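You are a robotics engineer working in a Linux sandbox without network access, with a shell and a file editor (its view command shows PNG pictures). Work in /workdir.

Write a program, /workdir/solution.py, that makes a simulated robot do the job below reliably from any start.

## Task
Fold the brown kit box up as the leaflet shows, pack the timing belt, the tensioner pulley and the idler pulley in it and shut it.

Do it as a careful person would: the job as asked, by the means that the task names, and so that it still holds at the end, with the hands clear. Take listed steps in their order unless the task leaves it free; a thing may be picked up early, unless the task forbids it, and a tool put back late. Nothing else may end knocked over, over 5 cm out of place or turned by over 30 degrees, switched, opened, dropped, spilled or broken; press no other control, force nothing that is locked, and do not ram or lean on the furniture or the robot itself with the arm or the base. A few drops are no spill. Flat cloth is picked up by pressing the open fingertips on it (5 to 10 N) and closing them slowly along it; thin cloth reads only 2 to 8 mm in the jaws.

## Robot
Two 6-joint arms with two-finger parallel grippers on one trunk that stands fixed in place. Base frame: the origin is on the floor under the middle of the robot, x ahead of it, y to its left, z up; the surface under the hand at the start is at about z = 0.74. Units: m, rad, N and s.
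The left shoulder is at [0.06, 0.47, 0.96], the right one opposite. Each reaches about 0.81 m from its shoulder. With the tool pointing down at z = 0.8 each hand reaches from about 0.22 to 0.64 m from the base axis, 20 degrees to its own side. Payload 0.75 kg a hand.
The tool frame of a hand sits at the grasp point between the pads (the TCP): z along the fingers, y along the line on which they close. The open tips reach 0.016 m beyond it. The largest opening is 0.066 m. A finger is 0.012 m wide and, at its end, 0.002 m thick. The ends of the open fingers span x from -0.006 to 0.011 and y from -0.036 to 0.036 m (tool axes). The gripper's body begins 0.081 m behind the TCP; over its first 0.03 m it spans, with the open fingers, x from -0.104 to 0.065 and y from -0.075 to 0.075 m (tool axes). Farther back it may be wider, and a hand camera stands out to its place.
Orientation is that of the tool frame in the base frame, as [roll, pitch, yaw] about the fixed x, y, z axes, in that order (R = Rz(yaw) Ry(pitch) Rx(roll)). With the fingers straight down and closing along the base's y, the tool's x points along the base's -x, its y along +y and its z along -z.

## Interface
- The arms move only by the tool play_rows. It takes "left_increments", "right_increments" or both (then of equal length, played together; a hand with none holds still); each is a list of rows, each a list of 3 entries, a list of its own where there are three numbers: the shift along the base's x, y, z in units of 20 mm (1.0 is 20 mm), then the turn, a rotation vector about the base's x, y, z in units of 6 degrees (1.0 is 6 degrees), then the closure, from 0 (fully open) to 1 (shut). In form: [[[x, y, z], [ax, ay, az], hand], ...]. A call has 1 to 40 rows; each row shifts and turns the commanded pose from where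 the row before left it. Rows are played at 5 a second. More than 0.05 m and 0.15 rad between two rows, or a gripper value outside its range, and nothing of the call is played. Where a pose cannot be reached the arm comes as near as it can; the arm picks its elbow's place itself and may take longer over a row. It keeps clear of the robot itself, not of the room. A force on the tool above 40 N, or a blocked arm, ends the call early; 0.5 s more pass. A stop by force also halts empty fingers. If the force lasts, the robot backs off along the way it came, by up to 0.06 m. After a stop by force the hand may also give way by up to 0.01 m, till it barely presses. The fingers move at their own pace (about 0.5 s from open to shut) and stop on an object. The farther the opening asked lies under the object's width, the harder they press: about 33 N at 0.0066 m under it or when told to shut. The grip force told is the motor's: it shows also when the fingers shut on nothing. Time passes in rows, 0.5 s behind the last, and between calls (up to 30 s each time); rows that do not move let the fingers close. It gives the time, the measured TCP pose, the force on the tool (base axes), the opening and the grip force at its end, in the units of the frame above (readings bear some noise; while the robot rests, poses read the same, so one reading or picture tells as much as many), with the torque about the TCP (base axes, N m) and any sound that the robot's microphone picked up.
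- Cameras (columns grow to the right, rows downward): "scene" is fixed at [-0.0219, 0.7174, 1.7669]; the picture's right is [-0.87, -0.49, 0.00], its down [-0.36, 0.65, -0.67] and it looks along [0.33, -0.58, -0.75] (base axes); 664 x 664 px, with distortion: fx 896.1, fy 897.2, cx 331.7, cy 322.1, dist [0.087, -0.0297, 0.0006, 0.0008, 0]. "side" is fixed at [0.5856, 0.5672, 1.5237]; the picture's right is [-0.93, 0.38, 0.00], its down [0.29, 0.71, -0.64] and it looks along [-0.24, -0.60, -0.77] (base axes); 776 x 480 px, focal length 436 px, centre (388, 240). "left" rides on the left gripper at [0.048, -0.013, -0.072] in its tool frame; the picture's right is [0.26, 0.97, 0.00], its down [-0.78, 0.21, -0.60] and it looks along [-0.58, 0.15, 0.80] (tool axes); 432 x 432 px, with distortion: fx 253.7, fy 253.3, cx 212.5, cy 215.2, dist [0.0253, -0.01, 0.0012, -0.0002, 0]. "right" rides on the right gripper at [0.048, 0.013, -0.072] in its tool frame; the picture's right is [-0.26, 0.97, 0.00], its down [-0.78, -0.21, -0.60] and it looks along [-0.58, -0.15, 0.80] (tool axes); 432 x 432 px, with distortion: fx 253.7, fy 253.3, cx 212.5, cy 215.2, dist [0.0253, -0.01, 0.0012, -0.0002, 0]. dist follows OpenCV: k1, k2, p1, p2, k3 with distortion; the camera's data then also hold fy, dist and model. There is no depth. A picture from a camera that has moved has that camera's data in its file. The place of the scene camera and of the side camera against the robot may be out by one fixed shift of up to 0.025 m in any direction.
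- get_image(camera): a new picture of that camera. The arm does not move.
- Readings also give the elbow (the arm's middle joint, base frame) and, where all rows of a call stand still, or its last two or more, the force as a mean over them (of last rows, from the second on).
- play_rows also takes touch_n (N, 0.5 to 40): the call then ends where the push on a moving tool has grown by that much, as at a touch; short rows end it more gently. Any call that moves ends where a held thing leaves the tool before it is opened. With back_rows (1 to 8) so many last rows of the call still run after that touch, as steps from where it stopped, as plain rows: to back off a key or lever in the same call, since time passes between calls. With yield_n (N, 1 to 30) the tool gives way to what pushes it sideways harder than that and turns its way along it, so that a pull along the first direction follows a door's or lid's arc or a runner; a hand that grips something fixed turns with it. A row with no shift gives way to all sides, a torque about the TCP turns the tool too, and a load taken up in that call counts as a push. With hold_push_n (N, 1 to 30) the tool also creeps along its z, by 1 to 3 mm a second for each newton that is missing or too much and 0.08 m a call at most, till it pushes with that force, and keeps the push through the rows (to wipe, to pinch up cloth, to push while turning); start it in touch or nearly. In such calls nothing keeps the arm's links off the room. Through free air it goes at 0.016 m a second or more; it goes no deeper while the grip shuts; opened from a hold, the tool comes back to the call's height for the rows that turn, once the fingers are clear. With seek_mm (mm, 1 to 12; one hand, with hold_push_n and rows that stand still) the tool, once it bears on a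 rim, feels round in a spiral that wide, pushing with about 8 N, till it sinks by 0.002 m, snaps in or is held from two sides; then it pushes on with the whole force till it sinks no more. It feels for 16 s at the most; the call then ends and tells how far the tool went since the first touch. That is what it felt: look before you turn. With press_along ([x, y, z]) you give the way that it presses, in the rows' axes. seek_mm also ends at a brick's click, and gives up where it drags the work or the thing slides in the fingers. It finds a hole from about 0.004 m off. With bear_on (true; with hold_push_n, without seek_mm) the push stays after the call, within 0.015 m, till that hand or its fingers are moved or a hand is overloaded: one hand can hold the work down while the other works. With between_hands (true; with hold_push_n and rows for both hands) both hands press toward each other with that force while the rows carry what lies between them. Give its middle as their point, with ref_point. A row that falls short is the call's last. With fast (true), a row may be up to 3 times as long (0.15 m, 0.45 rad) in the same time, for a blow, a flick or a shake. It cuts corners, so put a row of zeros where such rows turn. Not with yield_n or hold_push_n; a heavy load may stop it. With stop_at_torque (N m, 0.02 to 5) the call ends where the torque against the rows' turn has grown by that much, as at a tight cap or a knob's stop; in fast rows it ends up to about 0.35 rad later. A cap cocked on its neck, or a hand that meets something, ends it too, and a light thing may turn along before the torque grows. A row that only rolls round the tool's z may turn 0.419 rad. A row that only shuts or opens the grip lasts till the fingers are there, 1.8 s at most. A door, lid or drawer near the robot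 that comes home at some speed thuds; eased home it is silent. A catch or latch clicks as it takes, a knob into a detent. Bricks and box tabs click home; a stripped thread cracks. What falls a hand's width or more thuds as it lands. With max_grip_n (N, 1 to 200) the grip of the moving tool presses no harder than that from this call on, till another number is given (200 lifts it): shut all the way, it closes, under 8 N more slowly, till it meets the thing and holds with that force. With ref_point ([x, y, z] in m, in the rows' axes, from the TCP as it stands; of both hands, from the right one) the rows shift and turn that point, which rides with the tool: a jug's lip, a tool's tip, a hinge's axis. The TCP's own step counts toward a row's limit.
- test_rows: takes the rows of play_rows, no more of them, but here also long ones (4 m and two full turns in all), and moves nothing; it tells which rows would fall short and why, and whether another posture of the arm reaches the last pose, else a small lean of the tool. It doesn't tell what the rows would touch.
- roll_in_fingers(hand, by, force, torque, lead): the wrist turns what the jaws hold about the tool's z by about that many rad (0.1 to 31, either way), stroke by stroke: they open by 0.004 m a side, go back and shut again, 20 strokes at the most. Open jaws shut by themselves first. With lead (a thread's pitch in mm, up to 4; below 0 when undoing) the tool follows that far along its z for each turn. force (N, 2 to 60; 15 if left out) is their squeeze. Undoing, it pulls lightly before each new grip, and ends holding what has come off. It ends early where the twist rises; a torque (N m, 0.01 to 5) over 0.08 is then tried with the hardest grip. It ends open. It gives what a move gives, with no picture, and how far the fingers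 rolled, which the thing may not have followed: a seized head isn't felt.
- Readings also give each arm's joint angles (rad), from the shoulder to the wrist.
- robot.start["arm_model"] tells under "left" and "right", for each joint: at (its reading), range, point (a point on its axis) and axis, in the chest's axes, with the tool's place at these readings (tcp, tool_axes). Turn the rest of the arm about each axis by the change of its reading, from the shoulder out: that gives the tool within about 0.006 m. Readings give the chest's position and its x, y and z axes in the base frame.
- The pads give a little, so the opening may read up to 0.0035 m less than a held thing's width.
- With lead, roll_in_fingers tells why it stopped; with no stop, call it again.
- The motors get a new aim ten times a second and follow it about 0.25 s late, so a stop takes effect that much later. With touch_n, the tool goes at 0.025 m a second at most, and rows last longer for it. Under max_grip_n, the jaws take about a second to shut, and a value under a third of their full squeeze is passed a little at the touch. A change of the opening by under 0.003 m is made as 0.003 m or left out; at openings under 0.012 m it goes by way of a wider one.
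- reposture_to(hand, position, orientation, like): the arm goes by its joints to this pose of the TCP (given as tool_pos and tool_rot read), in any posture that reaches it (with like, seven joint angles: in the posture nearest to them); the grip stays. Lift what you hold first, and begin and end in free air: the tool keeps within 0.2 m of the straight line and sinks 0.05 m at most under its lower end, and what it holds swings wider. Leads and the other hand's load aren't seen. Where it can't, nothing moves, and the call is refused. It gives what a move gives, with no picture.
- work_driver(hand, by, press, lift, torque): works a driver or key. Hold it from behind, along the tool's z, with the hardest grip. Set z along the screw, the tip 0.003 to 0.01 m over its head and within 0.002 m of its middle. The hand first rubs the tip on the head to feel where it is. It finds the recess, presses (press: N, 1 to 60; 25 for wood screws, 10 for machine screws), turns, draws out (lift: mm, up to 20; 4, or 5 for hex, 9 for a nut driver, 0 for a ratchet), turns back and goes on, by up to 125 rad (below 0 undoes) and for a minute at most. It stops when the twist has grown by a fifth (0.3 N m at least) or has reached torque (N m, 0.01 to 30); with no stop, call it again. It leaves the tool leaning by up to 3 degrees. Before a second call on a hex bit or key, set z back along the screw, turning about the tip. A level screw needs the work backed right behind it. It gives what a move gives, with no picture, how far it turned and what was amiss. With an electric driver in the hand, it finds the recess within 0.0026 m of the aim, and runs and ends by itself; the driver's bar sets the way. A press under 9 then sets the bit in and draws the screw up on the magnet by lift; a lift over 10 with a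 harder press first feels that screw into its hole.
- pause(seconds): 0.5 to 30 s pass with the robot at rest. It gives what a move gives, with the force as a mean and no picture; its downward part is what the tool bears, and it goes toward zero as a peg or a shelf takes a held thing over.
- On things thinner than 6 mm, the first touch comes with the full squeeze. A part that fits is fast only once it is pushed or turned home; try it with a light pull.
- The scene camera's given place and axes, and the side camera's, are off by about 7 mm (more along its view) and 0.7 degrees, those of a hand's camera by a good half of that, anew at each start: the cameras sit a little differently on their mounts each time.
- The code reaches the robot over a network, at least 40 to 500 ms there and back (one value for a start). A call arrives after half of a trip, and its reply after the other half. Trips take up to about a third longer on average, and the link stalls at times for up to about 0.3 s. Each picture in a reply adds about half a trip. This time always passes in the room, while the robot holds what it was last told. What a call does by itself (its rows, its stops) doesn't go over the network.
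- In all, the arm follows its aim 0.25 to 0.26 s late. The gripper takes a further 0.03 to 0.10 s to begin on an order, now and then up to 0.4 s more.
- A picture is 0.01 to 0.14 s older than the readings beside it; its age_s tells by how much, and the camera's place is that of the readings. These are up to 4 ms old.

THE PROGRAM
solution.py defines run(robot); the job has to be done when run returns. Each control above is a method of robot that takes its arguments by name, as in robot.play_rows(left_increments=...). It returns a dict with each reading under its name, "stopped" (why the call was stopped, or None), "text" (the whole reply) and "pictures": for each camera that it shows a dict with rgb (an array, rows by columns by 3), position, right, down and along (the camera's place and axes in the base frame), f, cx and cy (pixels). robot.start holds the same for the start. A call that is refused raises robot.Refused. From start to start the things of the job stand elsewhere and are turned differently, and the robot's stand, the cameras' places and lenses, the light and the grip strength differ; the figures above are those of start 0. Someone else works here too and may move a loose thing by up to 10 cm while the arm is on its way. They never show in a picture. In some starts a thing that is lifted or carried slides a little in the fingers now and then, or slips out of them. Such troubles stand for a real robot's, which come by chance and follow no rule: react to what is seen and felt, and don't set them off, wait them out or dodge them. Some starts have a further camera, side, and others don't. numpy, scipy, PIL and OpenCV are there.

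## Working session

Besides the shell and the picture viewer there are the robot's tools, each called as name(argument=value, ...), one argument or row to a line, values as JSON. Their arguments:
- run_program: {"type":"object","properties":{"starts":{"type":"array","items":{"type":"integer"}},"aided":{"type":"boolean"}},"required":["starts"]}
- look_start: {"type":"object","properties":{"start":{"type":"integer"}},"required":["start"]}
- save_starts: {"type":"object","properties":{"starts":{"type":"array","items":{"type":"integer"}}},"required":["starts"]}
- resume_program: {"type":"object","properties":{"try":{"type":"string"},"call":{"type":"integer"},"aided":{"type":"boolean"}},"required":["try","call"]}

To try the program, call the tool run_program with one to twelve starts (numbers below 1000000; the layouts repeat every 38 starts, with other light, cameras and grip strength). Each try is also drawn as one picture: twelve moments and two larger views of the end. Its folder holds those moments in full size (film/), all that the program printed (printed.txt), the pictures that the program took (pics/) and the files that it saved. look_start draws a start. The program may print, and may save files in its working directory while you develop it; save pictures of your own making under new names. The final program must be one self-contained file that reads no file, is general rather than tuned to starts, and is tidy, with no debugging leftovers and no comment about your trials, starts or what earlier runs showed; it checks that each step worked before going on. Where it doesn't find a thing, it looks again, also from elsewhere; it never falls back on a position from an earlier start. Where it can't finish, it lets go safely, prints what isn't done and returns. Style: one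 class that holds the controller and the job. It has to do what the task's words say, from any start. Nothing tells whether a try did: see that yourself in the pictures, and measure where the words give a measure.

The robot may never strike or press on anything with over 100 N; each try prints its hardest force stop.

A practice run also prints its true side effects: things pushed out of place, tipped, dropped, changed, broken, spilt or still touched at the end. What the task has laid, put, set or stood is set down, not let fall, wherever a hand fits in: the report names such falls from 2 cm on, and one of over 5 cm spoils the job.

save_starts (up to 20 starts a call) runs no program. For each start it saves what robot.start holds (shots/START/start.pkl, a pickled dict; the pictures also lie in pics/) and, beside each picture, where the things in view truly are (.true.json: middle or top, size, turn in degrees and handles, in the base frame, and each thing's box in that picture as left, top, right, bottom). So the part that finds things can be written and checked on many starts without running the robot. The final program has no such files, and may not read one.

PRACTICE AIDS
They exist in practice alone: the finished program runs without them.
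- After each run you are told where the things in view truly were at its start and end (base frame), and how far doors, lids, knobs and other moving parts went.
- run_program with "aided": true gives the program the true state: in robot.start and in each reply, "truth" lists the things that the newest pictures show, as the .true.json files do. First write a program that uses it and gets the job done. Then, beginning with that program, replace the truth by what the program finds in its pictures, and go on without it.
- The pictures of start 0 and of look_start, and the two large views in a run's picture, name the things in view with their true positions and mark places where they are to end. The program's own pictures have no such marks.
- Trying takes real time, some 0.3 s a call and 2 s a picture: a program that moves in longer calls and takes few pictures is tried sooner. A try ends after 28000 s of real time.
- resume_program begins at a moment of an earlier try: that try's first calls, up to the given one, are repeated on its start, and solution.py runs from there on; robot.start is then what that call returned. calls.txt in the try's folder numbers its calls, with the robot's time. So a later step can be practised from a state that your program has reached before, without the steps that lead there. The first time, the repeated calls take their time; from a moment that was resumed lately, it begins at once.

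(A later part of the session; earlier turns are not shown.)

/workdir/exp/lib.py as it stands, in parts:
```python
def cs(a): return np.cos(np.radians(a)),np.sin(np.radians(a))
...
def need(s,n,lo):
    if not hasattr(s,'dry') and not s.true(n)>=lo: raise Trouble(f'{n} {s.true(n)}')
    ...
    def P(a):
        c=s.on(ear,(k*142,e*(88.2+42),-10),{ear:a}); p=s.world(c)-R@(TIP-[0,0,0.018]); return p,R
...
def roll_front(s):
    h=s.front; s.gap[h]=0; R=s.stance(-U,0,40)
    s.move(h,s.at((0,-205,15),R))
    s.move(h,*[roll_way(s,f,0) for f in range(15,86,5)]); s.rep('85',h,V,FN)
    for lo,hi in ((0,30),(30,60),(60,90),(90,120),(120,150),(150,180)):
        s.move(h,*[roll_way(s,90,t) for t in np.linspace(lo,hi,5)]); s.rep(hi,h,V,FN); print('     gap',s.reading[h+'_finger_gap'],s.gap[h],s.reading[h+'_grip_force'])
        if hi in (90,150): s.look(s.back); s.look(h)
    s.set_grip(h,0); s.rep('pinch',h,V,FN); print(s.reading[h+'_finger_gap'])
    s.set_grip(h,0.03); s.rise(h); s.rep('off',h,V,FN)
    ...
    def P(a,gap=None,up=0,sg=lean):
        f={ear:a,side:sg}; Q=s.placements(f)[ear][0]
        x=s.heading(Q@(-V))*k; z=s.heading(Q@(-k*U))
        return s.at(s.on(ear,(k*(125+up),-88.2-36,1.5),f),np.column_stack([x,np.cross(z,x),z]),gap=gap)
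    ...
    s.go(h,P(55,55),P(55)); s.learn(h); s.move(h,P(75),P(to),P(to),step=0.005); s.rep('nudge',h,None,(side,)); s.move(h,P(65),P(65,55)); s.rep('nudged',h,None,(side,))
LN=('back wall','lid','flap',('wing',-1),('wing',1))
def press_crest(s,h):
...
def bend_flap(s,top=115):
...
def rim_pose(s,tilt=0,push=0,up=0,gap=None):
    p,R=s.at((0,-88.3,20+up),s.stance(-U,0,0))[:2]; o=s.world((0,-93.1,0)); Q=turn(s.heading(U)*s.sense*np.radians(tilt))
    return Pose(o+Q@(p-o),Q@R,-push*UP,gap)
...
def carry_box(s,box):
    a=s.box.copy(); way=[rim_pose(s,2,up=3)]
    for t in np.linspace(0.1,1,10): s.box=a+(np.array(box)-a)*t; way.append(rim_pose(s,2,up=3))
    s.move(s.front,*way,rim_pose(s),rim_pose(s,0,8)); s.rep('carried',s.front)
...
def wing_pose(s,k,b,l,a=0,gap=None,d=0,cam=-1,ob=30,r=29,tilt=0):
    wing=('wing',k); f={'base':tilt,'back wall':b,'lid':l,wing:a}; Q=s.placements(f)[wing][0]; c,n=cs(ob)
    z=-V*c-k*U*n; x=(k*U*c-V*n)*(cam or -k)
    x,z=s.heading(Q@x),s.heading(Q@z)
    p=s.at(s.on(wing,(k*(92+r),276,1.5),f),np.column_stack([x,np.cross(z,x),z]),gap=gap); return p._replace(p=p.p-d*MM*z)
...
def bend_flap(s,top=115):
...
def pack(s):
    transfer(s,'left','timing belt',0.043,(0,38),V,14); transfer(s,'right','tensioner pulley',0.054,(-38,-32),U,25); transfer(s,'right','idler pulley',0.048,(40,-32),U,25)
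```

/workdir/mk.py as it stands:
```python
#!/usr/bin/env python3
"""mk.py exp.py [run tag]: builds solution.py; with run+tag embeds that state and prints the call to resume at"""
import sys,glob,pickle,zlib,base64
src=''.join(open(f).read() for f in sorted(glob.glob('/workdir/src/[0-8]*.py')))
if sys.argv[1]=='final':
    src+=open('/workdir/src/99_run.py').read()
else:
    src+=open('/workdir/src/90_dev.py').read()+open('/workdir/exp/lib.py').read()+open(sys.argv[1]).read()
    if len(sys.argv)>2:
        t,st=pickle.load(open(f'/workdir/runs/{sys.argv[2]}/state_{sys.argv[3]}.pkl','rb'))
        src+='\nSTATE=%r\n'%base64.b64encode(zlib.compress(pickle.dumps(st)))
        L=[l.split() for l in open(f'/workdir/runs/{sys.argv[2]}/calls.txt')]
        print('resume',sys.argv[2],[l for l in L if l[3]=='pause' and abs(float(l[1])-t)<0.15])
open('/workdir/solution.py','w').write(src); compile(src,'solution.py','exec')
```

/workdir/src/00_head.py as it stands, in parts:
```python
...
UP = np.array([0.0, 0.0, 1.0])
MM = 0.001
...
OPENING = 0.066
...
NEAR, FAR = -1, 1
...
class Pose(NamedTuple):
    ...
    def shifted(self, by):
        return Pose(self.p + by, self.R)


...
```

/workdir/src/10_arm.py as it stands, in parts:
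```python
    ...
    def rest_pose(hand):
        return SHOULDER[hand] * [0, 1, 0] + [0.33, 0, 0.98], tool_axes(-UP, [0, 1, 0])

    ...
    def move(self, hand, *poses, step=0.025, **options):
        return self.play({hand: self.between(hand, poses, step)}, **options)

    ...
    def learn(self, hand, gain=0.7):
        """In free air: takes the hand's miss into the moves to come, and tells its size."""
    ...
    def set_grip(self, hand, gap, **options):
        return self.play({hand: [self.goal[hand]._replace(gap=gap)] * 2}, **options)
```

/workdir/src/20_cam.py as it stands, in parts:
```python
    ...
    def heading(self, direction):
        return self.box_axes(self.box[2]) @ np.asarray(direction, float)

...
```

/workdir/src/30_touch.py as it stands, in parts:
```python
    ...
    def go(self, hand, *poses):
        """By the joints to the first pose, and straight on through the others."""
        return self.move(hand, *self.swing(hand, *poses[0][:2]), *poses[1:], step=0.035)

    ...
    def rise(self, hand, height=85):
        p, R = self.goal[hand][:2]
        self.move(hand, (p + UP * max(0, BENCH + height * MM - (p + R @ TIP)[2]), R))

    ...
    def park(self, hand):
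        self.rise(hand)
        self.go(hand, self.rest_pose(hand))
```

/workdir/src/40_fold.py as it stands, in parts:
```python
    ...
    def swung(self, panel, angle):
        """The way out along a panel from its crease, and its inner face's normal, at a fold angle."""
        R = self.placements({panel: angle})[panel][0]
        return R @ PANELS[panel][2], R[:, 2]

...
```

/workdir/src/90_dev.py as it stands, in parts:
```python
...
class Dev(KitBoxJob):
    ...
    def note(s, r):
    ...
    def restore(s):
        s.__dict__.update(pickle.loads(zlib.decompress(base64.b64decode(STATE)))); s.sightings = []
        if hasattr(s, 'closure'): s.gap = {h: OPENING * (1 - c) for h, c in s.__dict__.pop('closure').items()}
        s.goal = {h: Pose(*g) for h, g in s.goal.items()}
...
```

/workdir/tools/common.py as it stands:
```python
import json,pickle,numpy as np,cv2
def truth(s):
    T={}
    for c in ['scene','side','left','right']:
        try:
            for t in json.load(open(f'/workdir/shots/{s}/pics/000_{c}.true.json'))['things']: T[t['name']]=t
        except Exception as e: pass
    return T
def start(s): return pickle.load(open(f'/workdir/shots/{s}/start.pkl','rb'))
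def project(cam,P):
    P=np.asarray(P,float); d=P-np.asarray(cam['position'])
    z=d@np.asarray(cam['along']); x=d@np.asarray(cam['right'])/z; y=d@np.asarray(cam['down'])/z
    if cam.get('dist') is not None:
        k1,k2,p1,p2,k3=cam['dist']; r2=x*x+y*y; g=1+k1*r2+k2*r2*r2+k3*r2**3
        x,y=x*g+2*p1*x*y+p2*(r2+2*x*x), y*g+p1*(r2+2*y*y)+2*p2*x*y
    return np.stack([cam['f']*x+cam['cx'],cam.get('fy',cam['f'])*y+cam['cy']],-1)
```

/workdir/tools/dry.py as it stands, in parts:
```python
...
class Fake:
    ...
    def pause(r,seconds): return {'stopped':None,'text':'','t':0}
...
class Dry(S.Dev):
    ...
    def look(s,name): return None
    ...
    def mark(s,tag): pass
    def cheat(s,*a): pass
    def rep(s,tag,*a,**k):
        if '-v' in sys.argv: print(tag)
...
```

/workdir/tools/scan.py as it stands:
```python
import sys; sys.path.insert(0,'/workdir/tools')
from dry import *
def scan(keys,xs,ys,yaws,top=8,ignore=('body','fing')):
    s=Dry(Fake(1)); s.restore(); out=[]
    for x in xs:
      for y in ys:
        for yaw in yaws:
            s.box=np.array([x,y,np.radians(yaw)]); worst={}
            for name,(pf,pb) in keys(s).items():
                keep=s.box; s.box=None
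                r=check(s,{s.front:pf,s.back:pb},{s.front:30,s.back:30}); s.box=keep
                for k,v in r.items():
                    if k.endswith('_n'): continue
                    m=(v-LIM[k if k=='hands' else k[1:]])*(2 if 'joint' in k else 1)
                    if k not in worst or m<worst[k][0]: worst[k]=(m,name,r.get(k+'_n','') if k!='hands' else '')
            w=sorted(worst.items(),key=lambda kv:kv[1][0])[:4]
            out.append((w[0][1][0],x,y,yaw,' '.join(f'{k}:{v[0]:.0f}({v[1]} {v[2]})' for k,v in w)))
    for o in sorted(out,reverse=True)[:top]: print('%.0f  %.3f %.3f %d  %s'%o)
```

```bash
cd /workdir && cat >> exp/lib.py <<'EOF'
def pinch_pose(s,k,phi,gap=None,d=0,r=28,ob=35):
    c,n=cs((180-phi)/2)
    return wing_pose(s,k,s.folds['back wall'],s.folds['lid'],-(180-phi)/2,(2*(r*n+1.5*c)*MM if gap is None else gap),d,ob=ob,r=-(r*c-4.3))
def pinch_wing(s,k,top=155):
    h=s.back; P=lambda *a,**kw: pinch_pose(s,k,*a,**kw); s.gap[h]=OPENING
    s.go(h,P(95,OPENING,70).shifted(0.05*UP),P(95,OPENING,70),P(95,OPENING,45)); s.learn(h); s.move(h,P(95,OPENING),step=0.012); s.rep('in',h,None,LN); s.look(h)
    for A in ((85,95,105,115),(123,131,139),(147,top,top,top)):
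        s.move(h,*[P(a) for a in A for _ in (0,1)]); s.rep(A[-1],h,None,LN); print('    gap',s.gap[h],s.reading[h+'_finger_gap'],s.reading[h+'_grip_force'])
    s.note(s.robot.pause(seconds=5)); s.rep('held',h,None,LN)
    s.move(h,*[P(a) for a in (140,125,110,95)],P(95,OPENING),P(95,OPENING,70),P(95,OPENING,70).shifted(0.06*UP)); s.rep('out',h,None,LN)
EOF
cat > exp/e34.py <<'EOF'
def experiment(s):
    s.restore(); h=s.front; s.look('scene'); s.cheat(*LN); s.folds.update({'back wall':41,'lid':6})
    for k in (FAR,NEAR): pinch_wing(s,k); s.cheat()
    s.rise(s.back,270); s.go(s.back,s.rest_pose(s.back)); s.mark('wings'); s.look('scene'); s.cheat(*LN)
EOF
./mk.py exp/e34.py 049_start1 wings && python3 tools/dry.py | grep '!'
cat > /tmp/s1.py <<'EOF'
import sys; sys.path.insert(0,'/workdir/tools')
from scan import *
for k in (-1,1):
  def keys(s):
    rim=S.rim_pose(s); s.folds.update({'back wall':41,'lid':6}); K={}
    K['in']=rim,S.pinch_pose(s,k,95,d=70)
    for a in (85,120,160): K['p%d'%a]=rim,S.pinch_pose(s,k,a)
    return K
  scan(keys,(0.40,0.42,0.44,0.46),(-0.04,0,0.04),(-16,-8,0,8,16,24,32),4)
EOF
python3 /tmp/s1.py
```

```text
resume 049_start1 [['238', '595.4', 's', 'pause']]
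  ! pinch_wing:888 lplat -3@55/56 , ljoint 4@54/56 q2, lfing -1@5/56 flap
  ! pinch_wing:888 lplat -18@3/4 
  ! pinch_wing:890 lplat -20@0/8 , ljoint 2@0/8 q3
  ! pinch_wing:890 lplat 1@0/6 
  ! pinch_wing:890 lplat 20@0/8 
  ! pinch_wing:892 lplat -18@7/15 , ljoint 4@11/15 q2
44  0.400 0.000 -16  rjoint:44(in q1) lplat:48(p160 ) ljoint:50(p160 q4) lbench:51(p85 )
41  0.440 -0.040 -16  ljoint:41(p160 q4) rjoint:45(in q1) lbench:51(p85 ) lplat:76(p160 )
41  0.420 -0.040 -16  ljoint:41(p160 q4) rjoint:50(in q1) lbench:51(p85 ) lplat:61(p160 )
41  0.400 -0.040 -16  ljoint:41(p160 q4) lplat:48(p160 ) lbench:51(p85 ) rjoint:54(in q1)
46  0.400 -0.040 8  rjoint:46(in q1) ljoint:47(p160 q1) lbench:51(p85 ) lleaf:77(p120 )
43  0.400 -0.040 16  rjoint:43(in q1) lbench:51(p85 ) ljoint:64(p120 q1) rreach:91(in )
40  0.420 -0.040 8  ljoint:40(p160 q1) rjoint:41(in q1) lbench:51(p85 ) lleaf:57(p120 )
39  0.400 -0.040 24  rjoint:39(in q1) lbench:51(p85 ) ljoint:78(p85 q1) rreach:79(in )
```

```bash
cd /workdir && cat > exp/e34.py <<'EOF'
def experiment(s):
    s.restore(); h=s.front; s.look('scene'); s.cheat(*LN); s.folds.update({'back wall':41,'lid':6})
    pinch_wing(s,FAR); s.cheat(); s.rise(s.back,260); s.go(s.back,s.rest_pose(s.back))
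    carry_box(s,(0.42,0,-0.14)); s.cheat(); pinch_wing(s,NEAR); s.rise(s.back,260); s.go(s.back,s.rest_pose(s.back)); s.mark('wings'); s.look('scene'); s.cheat(*LN)
    carry_box(s,(0.40,0.01,-0.03)); s.cheat(*LN[:2]); bend_flap(s); s.rise(s.back,260); s.go(s.back,s.rest_pose(s.back)); s.set_grip(h,0.025); s.park(h); s.mark('bent'); s.look('scene'); s.look('left'); s.cheat(*LN)
    pack(s); s.look('scene'); s.mark('packed')
EOF
./mk.py exp/e34.py 049_start1 wings && python3 tools/dry.py | grep '!'
```

```text
resume 049_start1 [['238', '595.4', 's', 'pause']]
  ! transfer:876 rleaf -2@2/3 
  ! transfer:876 rleaf -2@0/2 
  ! transfer:879 rreach 3@23/26 
  ! transfer:880 rreach 3@3/4 
```

resume_program(
  try="049_start1",
  call=238,
  aided=true,
)

```text
start 1: the program ran to its end; ended at 780 s after 78 calls; force stops 0; side effects: none; picture: runs/051_start1/film.png
truly, at the start (base frame, m): brown kit box middle [0.435, -0.091, 0.741], turned -3.0 degrees; timing belt middle [0.381, 0.353, 0.751], turned -1.0 degrees; brown kit box inside top [0.435, -0.089, 0.743], turned -3.0 degrees; tensioner pulley middle [0.606, -0.284, 0.751], turned -124.0 degrees; idler pulley middle [0.423, -0.333, 0.751], turned -152.0 degrees; brown kit box left front ear middle [0.308, -0.201, 0.741], turned to -0.0 degrees (shut 90.0, open 0.0); brown kit box wall top middle [0.427, -0.234, 0.741], turned to -0.0 degrees (shut 90.0, open 0.0); brown kit box front wall middle [0.428, -0.207, 0.741], turned to -0.0 degrees (shut 90.0, open 0.0); brown kit box inner wall middle [0.425, -0.261, 0.741], turned to 0.0 degrees (shut 90.0, open 0.0); brown kit box left side middle [0.315, -0.084, 0.741], turned to 0.0 degrees (shut 90.0, open 0.0); brown kit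 box left back ear middle [0.322, 0.031, 0.741], turned to 0.0 degrees (shut 90.0, open 0.0); brown kit box right front ear middle [0.549, -0.216, 0.741], turned to -0.0 degrees (shut 90.0, open 0.0); brown kit box left lid wing middle [0.339, 0.145, 0.741], turned to 0.0 degrees (shut 90.0, open 0.0); brown kit box right side middle [0.556, -0.098, 0.741], turned to 0.0 degrees (shut 90.0, open 0.0); brown kit box back wall middle [0.442, 0.024, 0.741], turned to -0.0 degrees (shut 90.0, open 0.0); brown kit box lid middle [0.449, 0.135, 0.741], turned to 0.0 degrees (shut 90.0, open 0.0)
truly, at the end (base frame, m): brown kit box middle [0.406, 0.009, 0.741], turned -3.0 degrees; timing belt middle [0.413, 0.044, 0.754], turned -3.0 degrees; brown kit box inside top [0.406, 0.01, 0.743], turned -3.0 degrees; tensioner pulley middle [0.365, -0.017, 0.754], turned -59.0 degrees; idler pulley middle [0.445, -0.025, 0.754], turned -87.0 degrees; brown kit box lid flap middle [0.417, 0.255, 0.911], turned to 63.8 degrees (shut 90.0, open 0.0); brown kit box left lid wing middle [0.319, 0.193, 0.847], turned to 80.3 degrees (shut 90.0, open 0.0); brown kit box lid middle [0.414, 0.2, 0.832], turned to 6.9 degrees (shut 90.0, open 0.0); brown kit box right lid wing middle [0.509, 0.185, 0.847], turned to 80.2 degrees (shut 90.0, open 0.0); compound bottle middle [0.375, 0.805, 0.79], turned -90.0 degrees; glaze bottle middle [0.305, 0.81, 0.795], turned -90.0 degrees; polish bottle middle [0.445, 0.815, 0.795], turned -90.0 degrees; brown kit box back wall middle [0.411, 0.119, 0.756], turned to 37.6 degrees (shut 90.0, open 0.0); brown kit box left back ear middle [0.341, 0.1, 0.765], turned to 89.3 degrees (shut 90.0, open 0.0); sealant bottle middle [0.515, 0.815, 0.79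], turned -90.0 degrees; brown kit box wall top middle [0.402, -0.08, 0.79], turned to 81.3 degrees (shut 90.0, open 0.0)
truly, parts that move: brown kit box left front ear turns from 90 (shut) to 0 (open) degrees: -0 at the start, -0 to 89.6 on the way, 89.6 at the end; brown kit box wall top turns from 90 (shut) to 0 (open) degrees: -0 at the start, -0 to 81.9 on the way, 81.3 at the end; brown kit box front wall turns from 90 (shut) to 0 (open) degrees: -0 at the start, -0 to 90.5 on the way, 89.5 at the end; brown kit box inner wall turns from 90 (shut) to 0 (open) degrees: 0 at the start, 0 to 99.2 on the way, 97.7 at the end; brown kit box left side turns from 90 (shut) to 0 (open) degrees: 0 at the start, 0 to 90.4 on the way, 90.4 at the end; brown kit box left back ear turns from 90 (shut) to 0 (open) degrees: 0 at the start, 0 to 90.1 on the way, 89.3 at the end; brown kit box right front ear turns from 90 (shut) to 0 (open) degrees: -0 at the start, -0 to 89.9 on the way, 89.6 at the end; brown kit box left lid wing turns from 90 (shut) to 0 (open) degrees: 0 at the start, -0.2 to 137 on the way, 80.3 at the end
ip [ 80.7 213.2 139.9] e[ 0.7  0.4 -0.3] F [1.9 0.1 2.5] box [0. 0. 1.] 1 t0 | 39.7 6.9 -1.4 nan 80.3
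115: tip [ 79.8 216.  138.6] e[ 3.9  2.9 -1.2] F [-3.   2.5  1.3] box [-2.  1.  1.] 2 t0 | 41.5 6.9 -1.3 nan 94.7
    gap 0.03261895240486079 0.0325 0.1
139: tip [ 77.5 219.  137.2] e[ 5.9  3.9 -0.7] F [ 0.2  1.7 -1.6] box [-3.  1.  1.] 3 t0 | 41.0 6.9 -1.3 nan 109.3
    gap 0.02242162991827537 0.0212 1.4
155: tip [ 74.8 219.9 137. ] e[5.2 2.8 0.8] F [ 0.5  0.2 -2.2] box [-5.  1.  2.] 4 t0 | 41.1 7.0 -1.3 nan 119.1
    gap 0.01504950640189356 0.0145 5.1
held: tip [ 74.4 218.8 138.1] e[4.8 1.7 1.9] F [ 1.3  0.5 -3. ] box [-5.  1.  2.] 4 t0 | 41.7 7.0 -1.3 nan 119.1
out: tip [108.1 273.  222.4] e[-1.4  1.3 -1.3] F [-1.1 -0.4 -3. ] box [-5.  1.  1.] 4 t0 | 41.7~ 7.0~ -1.3 nan 80.3
carried: tip [ -2.2 -90.5  18.9] e[-2.2 -2.2 -1.1] F [-1.8 -4.1  7.4] box [-3. -2.  1.] 1 t0 | 
in: tip [-81.6 212.9 140.3] e[-1.7  0.1  0.2] F [-3.4  1.5  1.3] box [0. 0. 1.] 1 t0 | 38.6 6.7 -1.3 80.3 80.3~
   >> stopped in row 7 (left hand): the held thing left the tool; the commanded pose is now the measured one
115: tip [-76.7 212.1 140.9] e[-0.9 -1.1  1.1] F [ 1.7  0.6 -4.7] box [3. 0. 1.] -1 t0 | 42.0 8.0 -1.3 97.3 80.3~
    gap 0.03261895240486079 0.0325 0.3
139: tip [-74.4 212.7 139.4] e[-2.8 -2.5  1.5] F [ 1.   1.4 -2. ] box [5. 1. 1.] -2 t0 | 42.5 8.0 -1.3 109.4 80.3~
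    gap 0.02242162991827537 0.0229 0.5
155: tip [-72.9 215.8 136.9] e[-3.3 -1.3  0.7] F [-2.1  1.7 -1.6] box [5. 1. 1.] -2 t0 | 41.7 7.9 -1.3 123.8 80.3~
    gap 0.01504950640189356 0.0157 3.4
held: tip [-72.5 215.  137.8] e[-2.9 -2.   1.6] F [-1.2  0.1 -0.6] box [6. 1. 2.] -2 t0 | 41.7 7.9 -1.3 123.3 80.3~
out: tip [-110.   271.2  222.5] e[-0.3 -0.4 -1.2] F [-1.   0.3 -2.9] box [6. 1. 1.] -2 t0 | 41.7~ 7.9~ -1.3 80.4 80.3~
carried: tip [  0.3 -90.8  18.7] e[ 0.4 -2.4 -1.3] F [-2.6 -5.6  9.8] box [ 2. -2.  1.] -0 t0 | 
grip: tip [  0.  257.9 169.2] e[ 0.  -0.5 -2.2] F [0.4 1.2 2.8] box [0. 0. 1.] 1 t0 | 40.0 7.0 -0.3 80.3 80.2
   gap 0.0017
flap: tip [  0.6 250.5 147.3] e[0.6 0.3 1.9] F [-6.7  7.9  2.7] box [-0.  1.  1.] -0 t0 | 32.5 8.8 111.3 80.3 80.2
back: tip [ -0.7 223.9 216.3] e[-0.8 -1.4 -1.2] F [-4.5  5.8 -1. ] box [-0.  1.  1.] -0 t0 | 37.8 7.1 63.8 80.3 80.2
timing belt 0.0406 12.5 [-0.4, 0.6, 1.9]
  F [0.7, -0.8, 0.4] [0. 0. 0.] 0.0406
tensioner pulley 0.0525 22.3 [-7.8, -2.0, 0.9]
  F [0.3, 1.0, 0.0] [0. 0. 0.] 0.0525
idler pulley 0.0467 22.7 [0.7, 0.6, 4.0]
  F [0.7, -0.3, 1.1] [0. 0. 0.] 0.0467
```

```bash
cd /workdir && python3 - <<'EOF'
p='exp/lib.py'; t=open(p).read()
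a=t.index("def pinch_pose")
t=t[:a]+'''def pinch_pose(s,k,phi,gap=None,d=0,r=31,ob=35,push=0):
    c,n=cs((180-phi)/2); b,l=s.folds['back wall'],s.folds['lid']
    p=wing_pose(s,k,b,l,-(180-phi)/2,(2*(r*n+1.5*c)*MM if gap is None else gap),d,ob=ob,r=-(r*c-4.3))
    return p._replace(push=s.heading(-push*s.swung(('wing',k),-(180-phi)/2)[0]))
def pinch_wing(s,k,top=155):
    h=s.back; P=lambda *a,**kw: pinch_pose(s,k,*a,**kw); s.gap[h]=OPENING
    s.move(s.front,rim_pose(s,0,15),rim_pose(s,0,24))
    s.go(h,P(95,OPENING,70).shifted(0.05*UP),P(95,OPENING,70),P(95,OPENING,45)); s.learn(h); s.move(h,P(95,OPENING),step=0.012); s.rep('in',h,None,LN); s.rep('  hold',s.front)
    for A in ((85,95,105,115),(123,131,139),(147,top,top,top)):
        s.move(h,*[P(a,push=2.5 if 90<a<140 else 0) for a in A for _ in (0,1)]); s.rep(A[-1],h,None,LN); print('    gap',round(s.gap[h],4),s.reading[h+'_finger_gap'],s.reading[h+'_grip_force'])
    s.note(s.robot.pause(seconds=5)); s.rep('held',h,None,LN)
    s.move(h,*[P(a) for a in (140,125,110,95)],P(95,OPENING),P(95,OPENING,70),P(95,OPENING,70).shifted(0.06*UP)); s.rep('out',h,None,LN)
    s.move(s.front,rim_pose(s,0,8))
'''
open(p,'w').write(t)
EOF
cat > exp/e34.py <<'EOF'
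def experiment(s):
    s.restore(); h=s.front; s.look('scene'); s.cheat(*LN); s.folds.update({'back wall':41,'lid':6})
    pinch_wing(s,FAR); s.cheat(); need(s,('wing',FAR),85); s.rise(s.back,260); s.go(s.back,s.rest_pose(s.back))
    carry_box(s,(0.42,0,-0.14)); s.cheat(); pinch_wing(s,NEAR); need(s,('wing',NEAR),85); s.rise(s.back,260); s.go(s.back,s.rest_pose(s.back)); s.mark('wings'); s.look('scene'); s.cheat(*LN)
    carry_box(s,(0.40,0.01,-0.03)); s.cheat(*LN[:2]); bend_flap(s); s.rise(s.back,260); s.go(s.back,s.rest_pose(s.back)); s.set_grip(h,0.025); s.park(h); s.mark('bent'); s.look('scene'); s.look('left'); s.cheat(*LN)
    pack(s); s.look('scene'); s.mark('packed')
EOF
./mk.py exp/e34.py 049_start1 wings && python3 tools/dry.py | grep '!'
```

```text
resume 049_start1 [['238', '595.4', 's', 'pause']]
  ! transfer:876 rleaf -2@2/3 
  ! transfer:876 rleaf -2@0/2 
  ! transfer:879 rreach 3@23/26 
  ! transfer:880 rreach 3@3/4 
```

resume_program(
  try="049_start1",
  call=238,
  aided=true,
)

```text
start 1: the program ran to its end; ended at 622 s after 13 calls; force stops 0; side effects: kit box front is still touched; kit box inner is still touched; picture: runs/052_start1/film.png
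truly, at the start (base frame, m): brown kit box middle [0.435, -0.091, 0.741], turned -3.0 degrees; timing belt middle [0.381, 0.353, 0.751], turned -1.0 degrees; brown kit box inside top [0.435, -0.089, 0.743], turned -3.0 degrees; tensioner pulley middle [0.606, -0.284, 0.751], turned -124.0 degrees; idler pulley middle [0.423, -0.333, 0.751], turned -152.0 degrees; brown kit box left front ear middle [0.308, -0.201, 0.741], turned to -0.0 degrees (shut 90.0, open 0.0); brown kit box wall top middle [0.427, -0.234, 0.741], turned to -0.0 degrees (shut 90.0, open 0.0); brown kit box front wall middle [0.428, -0.207, 0.741], turned to -0.0 degrees (shut 90.0, open 0.0); brown kit box inner wall middle [0.425, -0.261, 0.741], turned to 0.0 degrees (shut 90.0, open 0.0); brown kit box left side middle [0.315, -0.084, 0.741], turned to 0.0 degrees (shut 90.0, open 0.0); brown kit box left back ear middle [0.322, 0.031, 0.741], turned to 0.0 degrees (shut 90.0, open 0.0); brown kit box right front ear middle [0.549, -0.216, 0.741], turned to -0.0 degrees (shut 90.0, open 0.0); brown kit box left lid wing middle [0.339, 0.145, 0.741], turned to 0.0 degrees (shut 90.0, open 0.0); brown kit box right side middle [0.556, -0.098, 0.741], turned to 0.0 degrees (shut 90.0, open 0.0); brown kit box back wall middle [0.442, 0.024, 0.741], turned to -0.0 degrees (shut 90.0, open 0.0); brown kit box lid middle [0.449, 0.135, 0.741], turned to 0.0 degrees (shut 90.0, open 0.0)
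truly, at the end (base frame, m): brown kit box middle [0.408, 0.0, 0.741], turned 18.0 degrees; timing belt middle [0.424, 0.472, 0.751], turned 0.0 degrees; brown kit box inside top [0.408, 0.001, 0.743], turned 18.0 degrees; tensioner pulley middle [0.606, -0.284, 0.751], turned -124.0 degrees; idler pulley middle [0.423, -0.333, 0.751], turned -152.0 degrees; brown kit box inner wall middle [0.434, -0.081, 0.767], turned to 98.6 degrees (shut 90.0, open 0.0); brown kit box front wall middle [0.436, -0.088, 0.766], turned to 90.2 degrees (shut 90.0, open 0.0); brown kit box wall top middle [0.435, -0.084, 0.79], turned to 81.9 degrees (shut 90.0, open 0.0); brown kit box right front ear middle [0.499, -0.064, 0.765], turned to 89.8 degrees (shut 90.0, open 0.0); brown kit box left front ear middle [0.371, -0.105, 0.765], turned to 89.8 degrees (shut 90.0, open 0.0); brown kit box right side middle [0.5, 0.029, 0.766], turned to 90.3 degrees (shut 90.0, open 0.0); brown kit box left side middle [0.316, -0.029, 0.766], turned to 90.4 degrees (shut 90.0, open 0.0); brown kit box lid flap middle [0.33, 0.249, 0.912], turned to -1.3 degrees (shut 90.0, open 0.0); brown kit box right lid wing middle [0.445, 0.197, 0.85], turned to 82.1 degrees (shut 90.0, open 0.0); brown kit box right back ear middle [0.448, 0.106, 0.765], turned to 86.4 degrees (shut 90.0, open 0.0); brown kit box left back ear middle [0.316, 0.063, 0.765], turned to 89.3 degrees (shut 90.0, open 0.0)
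truly, parts that move: brown kit box left front ear turns from 90 (shut) to 0 (open) degrees: -0 at the start, -0 to 89.8 on the way, 89.8 at the end; brown kit box wall top turns from 90 (shut) to 0 (open) degrees: -0 at the start, -0 to 81.9 on the way, 81.9 at the end; brown kit box front wall turns from 90 (shut) to 0 (open) degrees: -0 at the start, -0 to 90.3 on the way, 90.2 at the end; brown kit box inner wall turns from 90 (shut) to 0 (open) degrees: 0 at the start, 0 to 98.7 on the way, 98.6 at the end; brown kit box left side turns from 90 (shut) to 0 (open) degrees: 0 at the start, 0 to 90.4 on the way, 90.4 at the end; brown kit box left back ear turns from 90 (shut) to 0 (open) degrees: 0 at the start, 0 to 89.3 on the way, 89.3 at the end; brown kit box right front ear turns from 90 (shut) to 0 (open) degrees: -0 at the start, -0 to 89.8 on the way, 89.8 at the end; brown kit box left lid wing turns from 90 (shut) to 0 (open) degrees: 0 at the start, 0 to 0 on the way, 0 at the end
in: tip [ 80.4 212.1 141.1] e[ 2.   0.5 -0.1] F [ 0.9 -0.7  1.3] box [-0. -1.  1.] 1 t0 | 39.5 6.9 -1.4 nan 80.3
  hold: tip [ -0.4 -89.5  18.9] e[-0.4 -1.3 -1.1] F [ 4.5  2.  15.5] box [-0. -1.  1.] 1 t0 | 
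115: tip [ 75.9 214.4 141.3] e[2.3 2.1 0.4] F [-2.   1.7  0.6] box [-3. -0.  2.] 2 t0 | 41.6 6.6 -1.3 nan 102.9
    gap 0.0358 0.0354 1.3
139: tip [ 71.3 218.  139.5] e[2.5 3.6 0.7] F [ 4.4  0.4 -3.2] box [-5. -1.  2.] 2 t0 | 40.7 6.7 -1.3 nan 120.4
    gap 0.0245 0.0229 1.5
   >> stopped in row 4 (left hand): the held thing left the tool; the commanded pose is now the measured one
155: tip [ 71.5 220.1 137.3] e[4.7 3.5 0.7] F [ 7.8 -2.2 -1. ] box [-5. -1.  1.] 2 t0 | 40.8 7.0 -1.3 nan 137.8
    gap 0.0163 0.0148 4.8
held: tip [ 71.2 220.1 137.4] e[4.4 3.5 0.8] F [ 7.4 -0.9 -1.3] box [-5. -1.  1.] 3 t0 | 40.8 7.0 -1.3 nan 137.8
out: tip [108.2 272.7 222.8] e[ 0.3  2.1 -2. ] F [-1.   0.3 -3.9] box [-5. -1.  1.] 3 t0 | 39.8 7.0~ -1.3 nan 82.1
TROUBLE ('wing', 1) 82.1
```

```bash
cd /workdir && ls && wc -l src/*.py exp/lib.py && cat mk.py && cat src/00_head.py
```

```text
exp
mk.py
mk.sh
pics
runs
shots
solution.py
src
start0
tools
v
  125 src/00_head.py
  158 src/10_arm.py
  213 src/20_cam.py
   55 src/30_touch.py
   39 src/40_fold.py
   68 src/90_dev.py
  237 exp/lib.py
  895 total
#!/usr/bin/env python3
"""mk.py exp.py [run tag]: builds solution.py; with run+tag embeds that state and prints the call to resume at"""
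import sys,glob,pickle,zlib,base64
src=''.join(open(f).read() for f in sorted(glob.glob('/workdir/src/[0-8]*.py')))
if sys.argv[1]=='final':
    src+=open('/workdir/src/99_run.py').read()
else:
    src+=open('/workdir/src/90_dev.py').read()+open('/workdir/exp/lib.py').read()+open(sys.argv[1]).read()
    if len(sys.argv)>2:
        t,st=pickle.load(open(f'/workdir/runs/{sys.argv[2]}/state_{sys.argv[3]}.pkl','rb'))
        src+='\nSTATE=%r\n'%base64.b64encode(zlib.compress(pickle.dumps(st)))
        L=[l.split() for l in open(f'/workdir/runs/{sys.argv[2]}/calls.txt')]
        print('resume',sys.argv[2],[l for l in L if l[3]=='pause' and abs(float(l[1])-t)<0.15])
open('/workdir/solution.py','w').write(src); compile(src,'solution.py','exec')
"""Folds the kit box up, packs the belt and the two pulleys in it and shuts it."""
import re
from typing import NamedTuple

import cv2
import numpy as np
from scipy.optimize import least_squares
from scipy.spatial.transform import Rotation

HANDS = ("left", "right")
BENCH = 0.74
UP = np.array([0.0, 0.0, 1.0])
MM = 0.001

# The arms: shoulder, links, and how far each joint trails its command.
SHOULDER = {"left": np.array([0.06, 0.47, 0.96]), "right": np.array([0.06, -0.47, 0.96])}
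UPPER_ARM, CRANK, FOREARM, HAND = 0.3059, 0.1974, 0.300, 0.1997
JOINT_LAG = np.array([5.4, 2.7, 2.6, 1.3, 1.3, 3.8]) * 1e-3
JOINT_STIFFNESS = np.array([250.0, 265.0, 227.0, 40.0, 40.0, 20.0])
OPENING = 0.066
TIP = np.array([0.0025, 0.0, 0.016])

# The blank, in mm.  Box frame: u across, v from the front wall to the lid, w up.
CARD = 3.0
OUTLINE = [(0, -193.4), (90.8, -193.4), (93.8, -146.3), (93.8, -139.6), (99, -139.6), (99, -148.9),
           (132.6, -148.9), (143, -128), (143, -88.2), (144.7, -88.2), (144.7, 88.2), (143, 88.2),
           (143, 124.6), (132.8, 144.9), (94, 144.9), (105, 151), (118, 165), (132, 189), (132, 291.2),
           (92, 306.8), (92, 312.6), (87.5, 312.6), (75.8, 352.8), (0, 352.8)]
RIM = [((0, -193.4), (32, -193.4)), ((91, -191), (93.3, -151)), ((102, -148.9), (130, -148.9)),
       ((134.5, -145), (142, -130)), ((142.9, -125), (142.9, -92)), ((144.7, -85), (144.7, 85)),
       ((142.9, 92), (142.9, 121)), ((142, 126.5), (134.5, 141.5)), ((130, 144.9), (103, 144.9)),
       ((132, 192), (132, 289)), ((130, 292), (96, 305.3)), ((86.5, 316), (76.5, 350.5)),
       ((72, 352.8), (0, 352.8))]


U, V, W = np.eye(3)
NEAR, FAR = -1, 1


def panel_table():
    """For each panel: the one it hangs on, a point of its crease, the way out from there, its corners when flat."""
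    def both(*half):
        return [*half, *((-u, v) for u, v in half[::-1])]

    panels = {"base": (None, (0, -93.1), (0, 1), both((96.5, -91.6), (96.5, 91.6))),
              "front wall": ("base", (0, -91.6), (0, -1), both((98, -139.6), (98, -91.6))),
              "wall top": ("front wall", (0, -139.6), (0, -1), both((93.8, -146.3), (93.8, -139.6))),
              "inner wall": ("wall top", (0, -146.3), (0, -1), both((90.8, -193.4), (93.8, -146.3))),
              "back wall": ("base", (0, 91.6), (0, 1), both((98, 91.6), (98, 139.6))),
              "lid": ("back wall", (0, 139.6), (0, 1), both((92, 139.6), (92, 312.6))),
              "flap": ("lid", (0, 312.6), (0, 1), both((87.5, 312.6), (75.8, 352.8)))}
    for s in (NEAR, FAR):
        for name, parent, crease, out, corners in (
                ("side", "base", (96.5, 0), (1, 0), [(96.5, -88.2), (144.7, -88.2), (144.7, 88.2), (96.5, 88.2)]),
                ("front ear", ("side", s), (121, -88.2), (0, -1),
                 [(99, -148.9), (132.6, -148.9), (143, -128), (143, -88.2), (99, -88.2)]),
                ("back ear", ("side", s), (121, 88.2), (0, 1),
                 [(99, 88.2), (143, 88.2), (143, 124.6), (132.8, 144.9), (99, 144.9)]),
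                ("wing", "lid", (92, 226), (1, 0), [(92, 145), (105, 151), (118, 165), (132, 189), (132, 291.2), (92, 306.8)])):
            panels[name, s] = (parent, (s * crease[0], crease[1]), (s * out[0], out[1]),
                               [(s * u, v) for u, v in corners][::s])
    return {name: (parent, np.array([*crease, CARD / 2]), np.array([*out, 0.0]), np.array(corners))
            for name, (parent, crease, out, corners) in panels.items()}


PANELS = panel_table()


def unit(v):
    v = np.asarray(v, float)
    return v / np.linalg.norm(v)


def turn(rotvec):
    return cv2.Rodrigues(np.asarray(rotvec, float))[0]


def rotvec(R):
    return Rotation.from_matrix(R).as_rotvec()


def rot_z(a):
    c, s = np.cos(a), np.sin(a)
    return np.array([[c, -s, 0], [s, c, 0], [0, 0, 1.0]])


def rot_y(a):
    c, s = np.cos(a), np.sin(a)
    return np.array([[c, 0, s], [0, 1.0, 0], [-s, 0, c]])


def tool_axes(fingers, closing):
    """The tool's orientation, from the way that its fingers point and the line on which they close."""
    z = unit(fingers)
    y = unit(np.asarray(closing, float) - z * (z @ closing))
    return np.column_stack([np.cross(y, z), y, z])


class Pose(NamedTuple):
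    """Where a tool is to be, how hard it is to push there (N) and, if that is to change, its opening."""
    p: np.ndarray
    R: np.ndarray
    push: np.ndarray = np.zeros(3)
    gap: float = None

    def shifted(self, by):
        return Pose(self.p + by, self.R)


class Trouble(Exception):
    """A step didn't work."""


class KitBoxJob:
    def __init__(self, robot):
        self.robot = robot
        self.reading = dict(robot.start)
        self.command, self.goal, self.aim, self.slack, self.trim = {}, {}, {}, {}, {}
        self.gap, self.unsure = {h: OPENING for h in HANDS}, set()
        self.fixed = [c for c in ("scene", "side") if c in robot.start["pictures"]]
        self.errors = {c: np.zeros(15 if c in HANDS else 6) for c in (*HANDS, *self.fixed)}
        self.box = None
        self.sense, self.front, self.back = 1, "right", "left"
        self.folds = {name: 0.0 for name in PANELS}
        self.sightings = []
```

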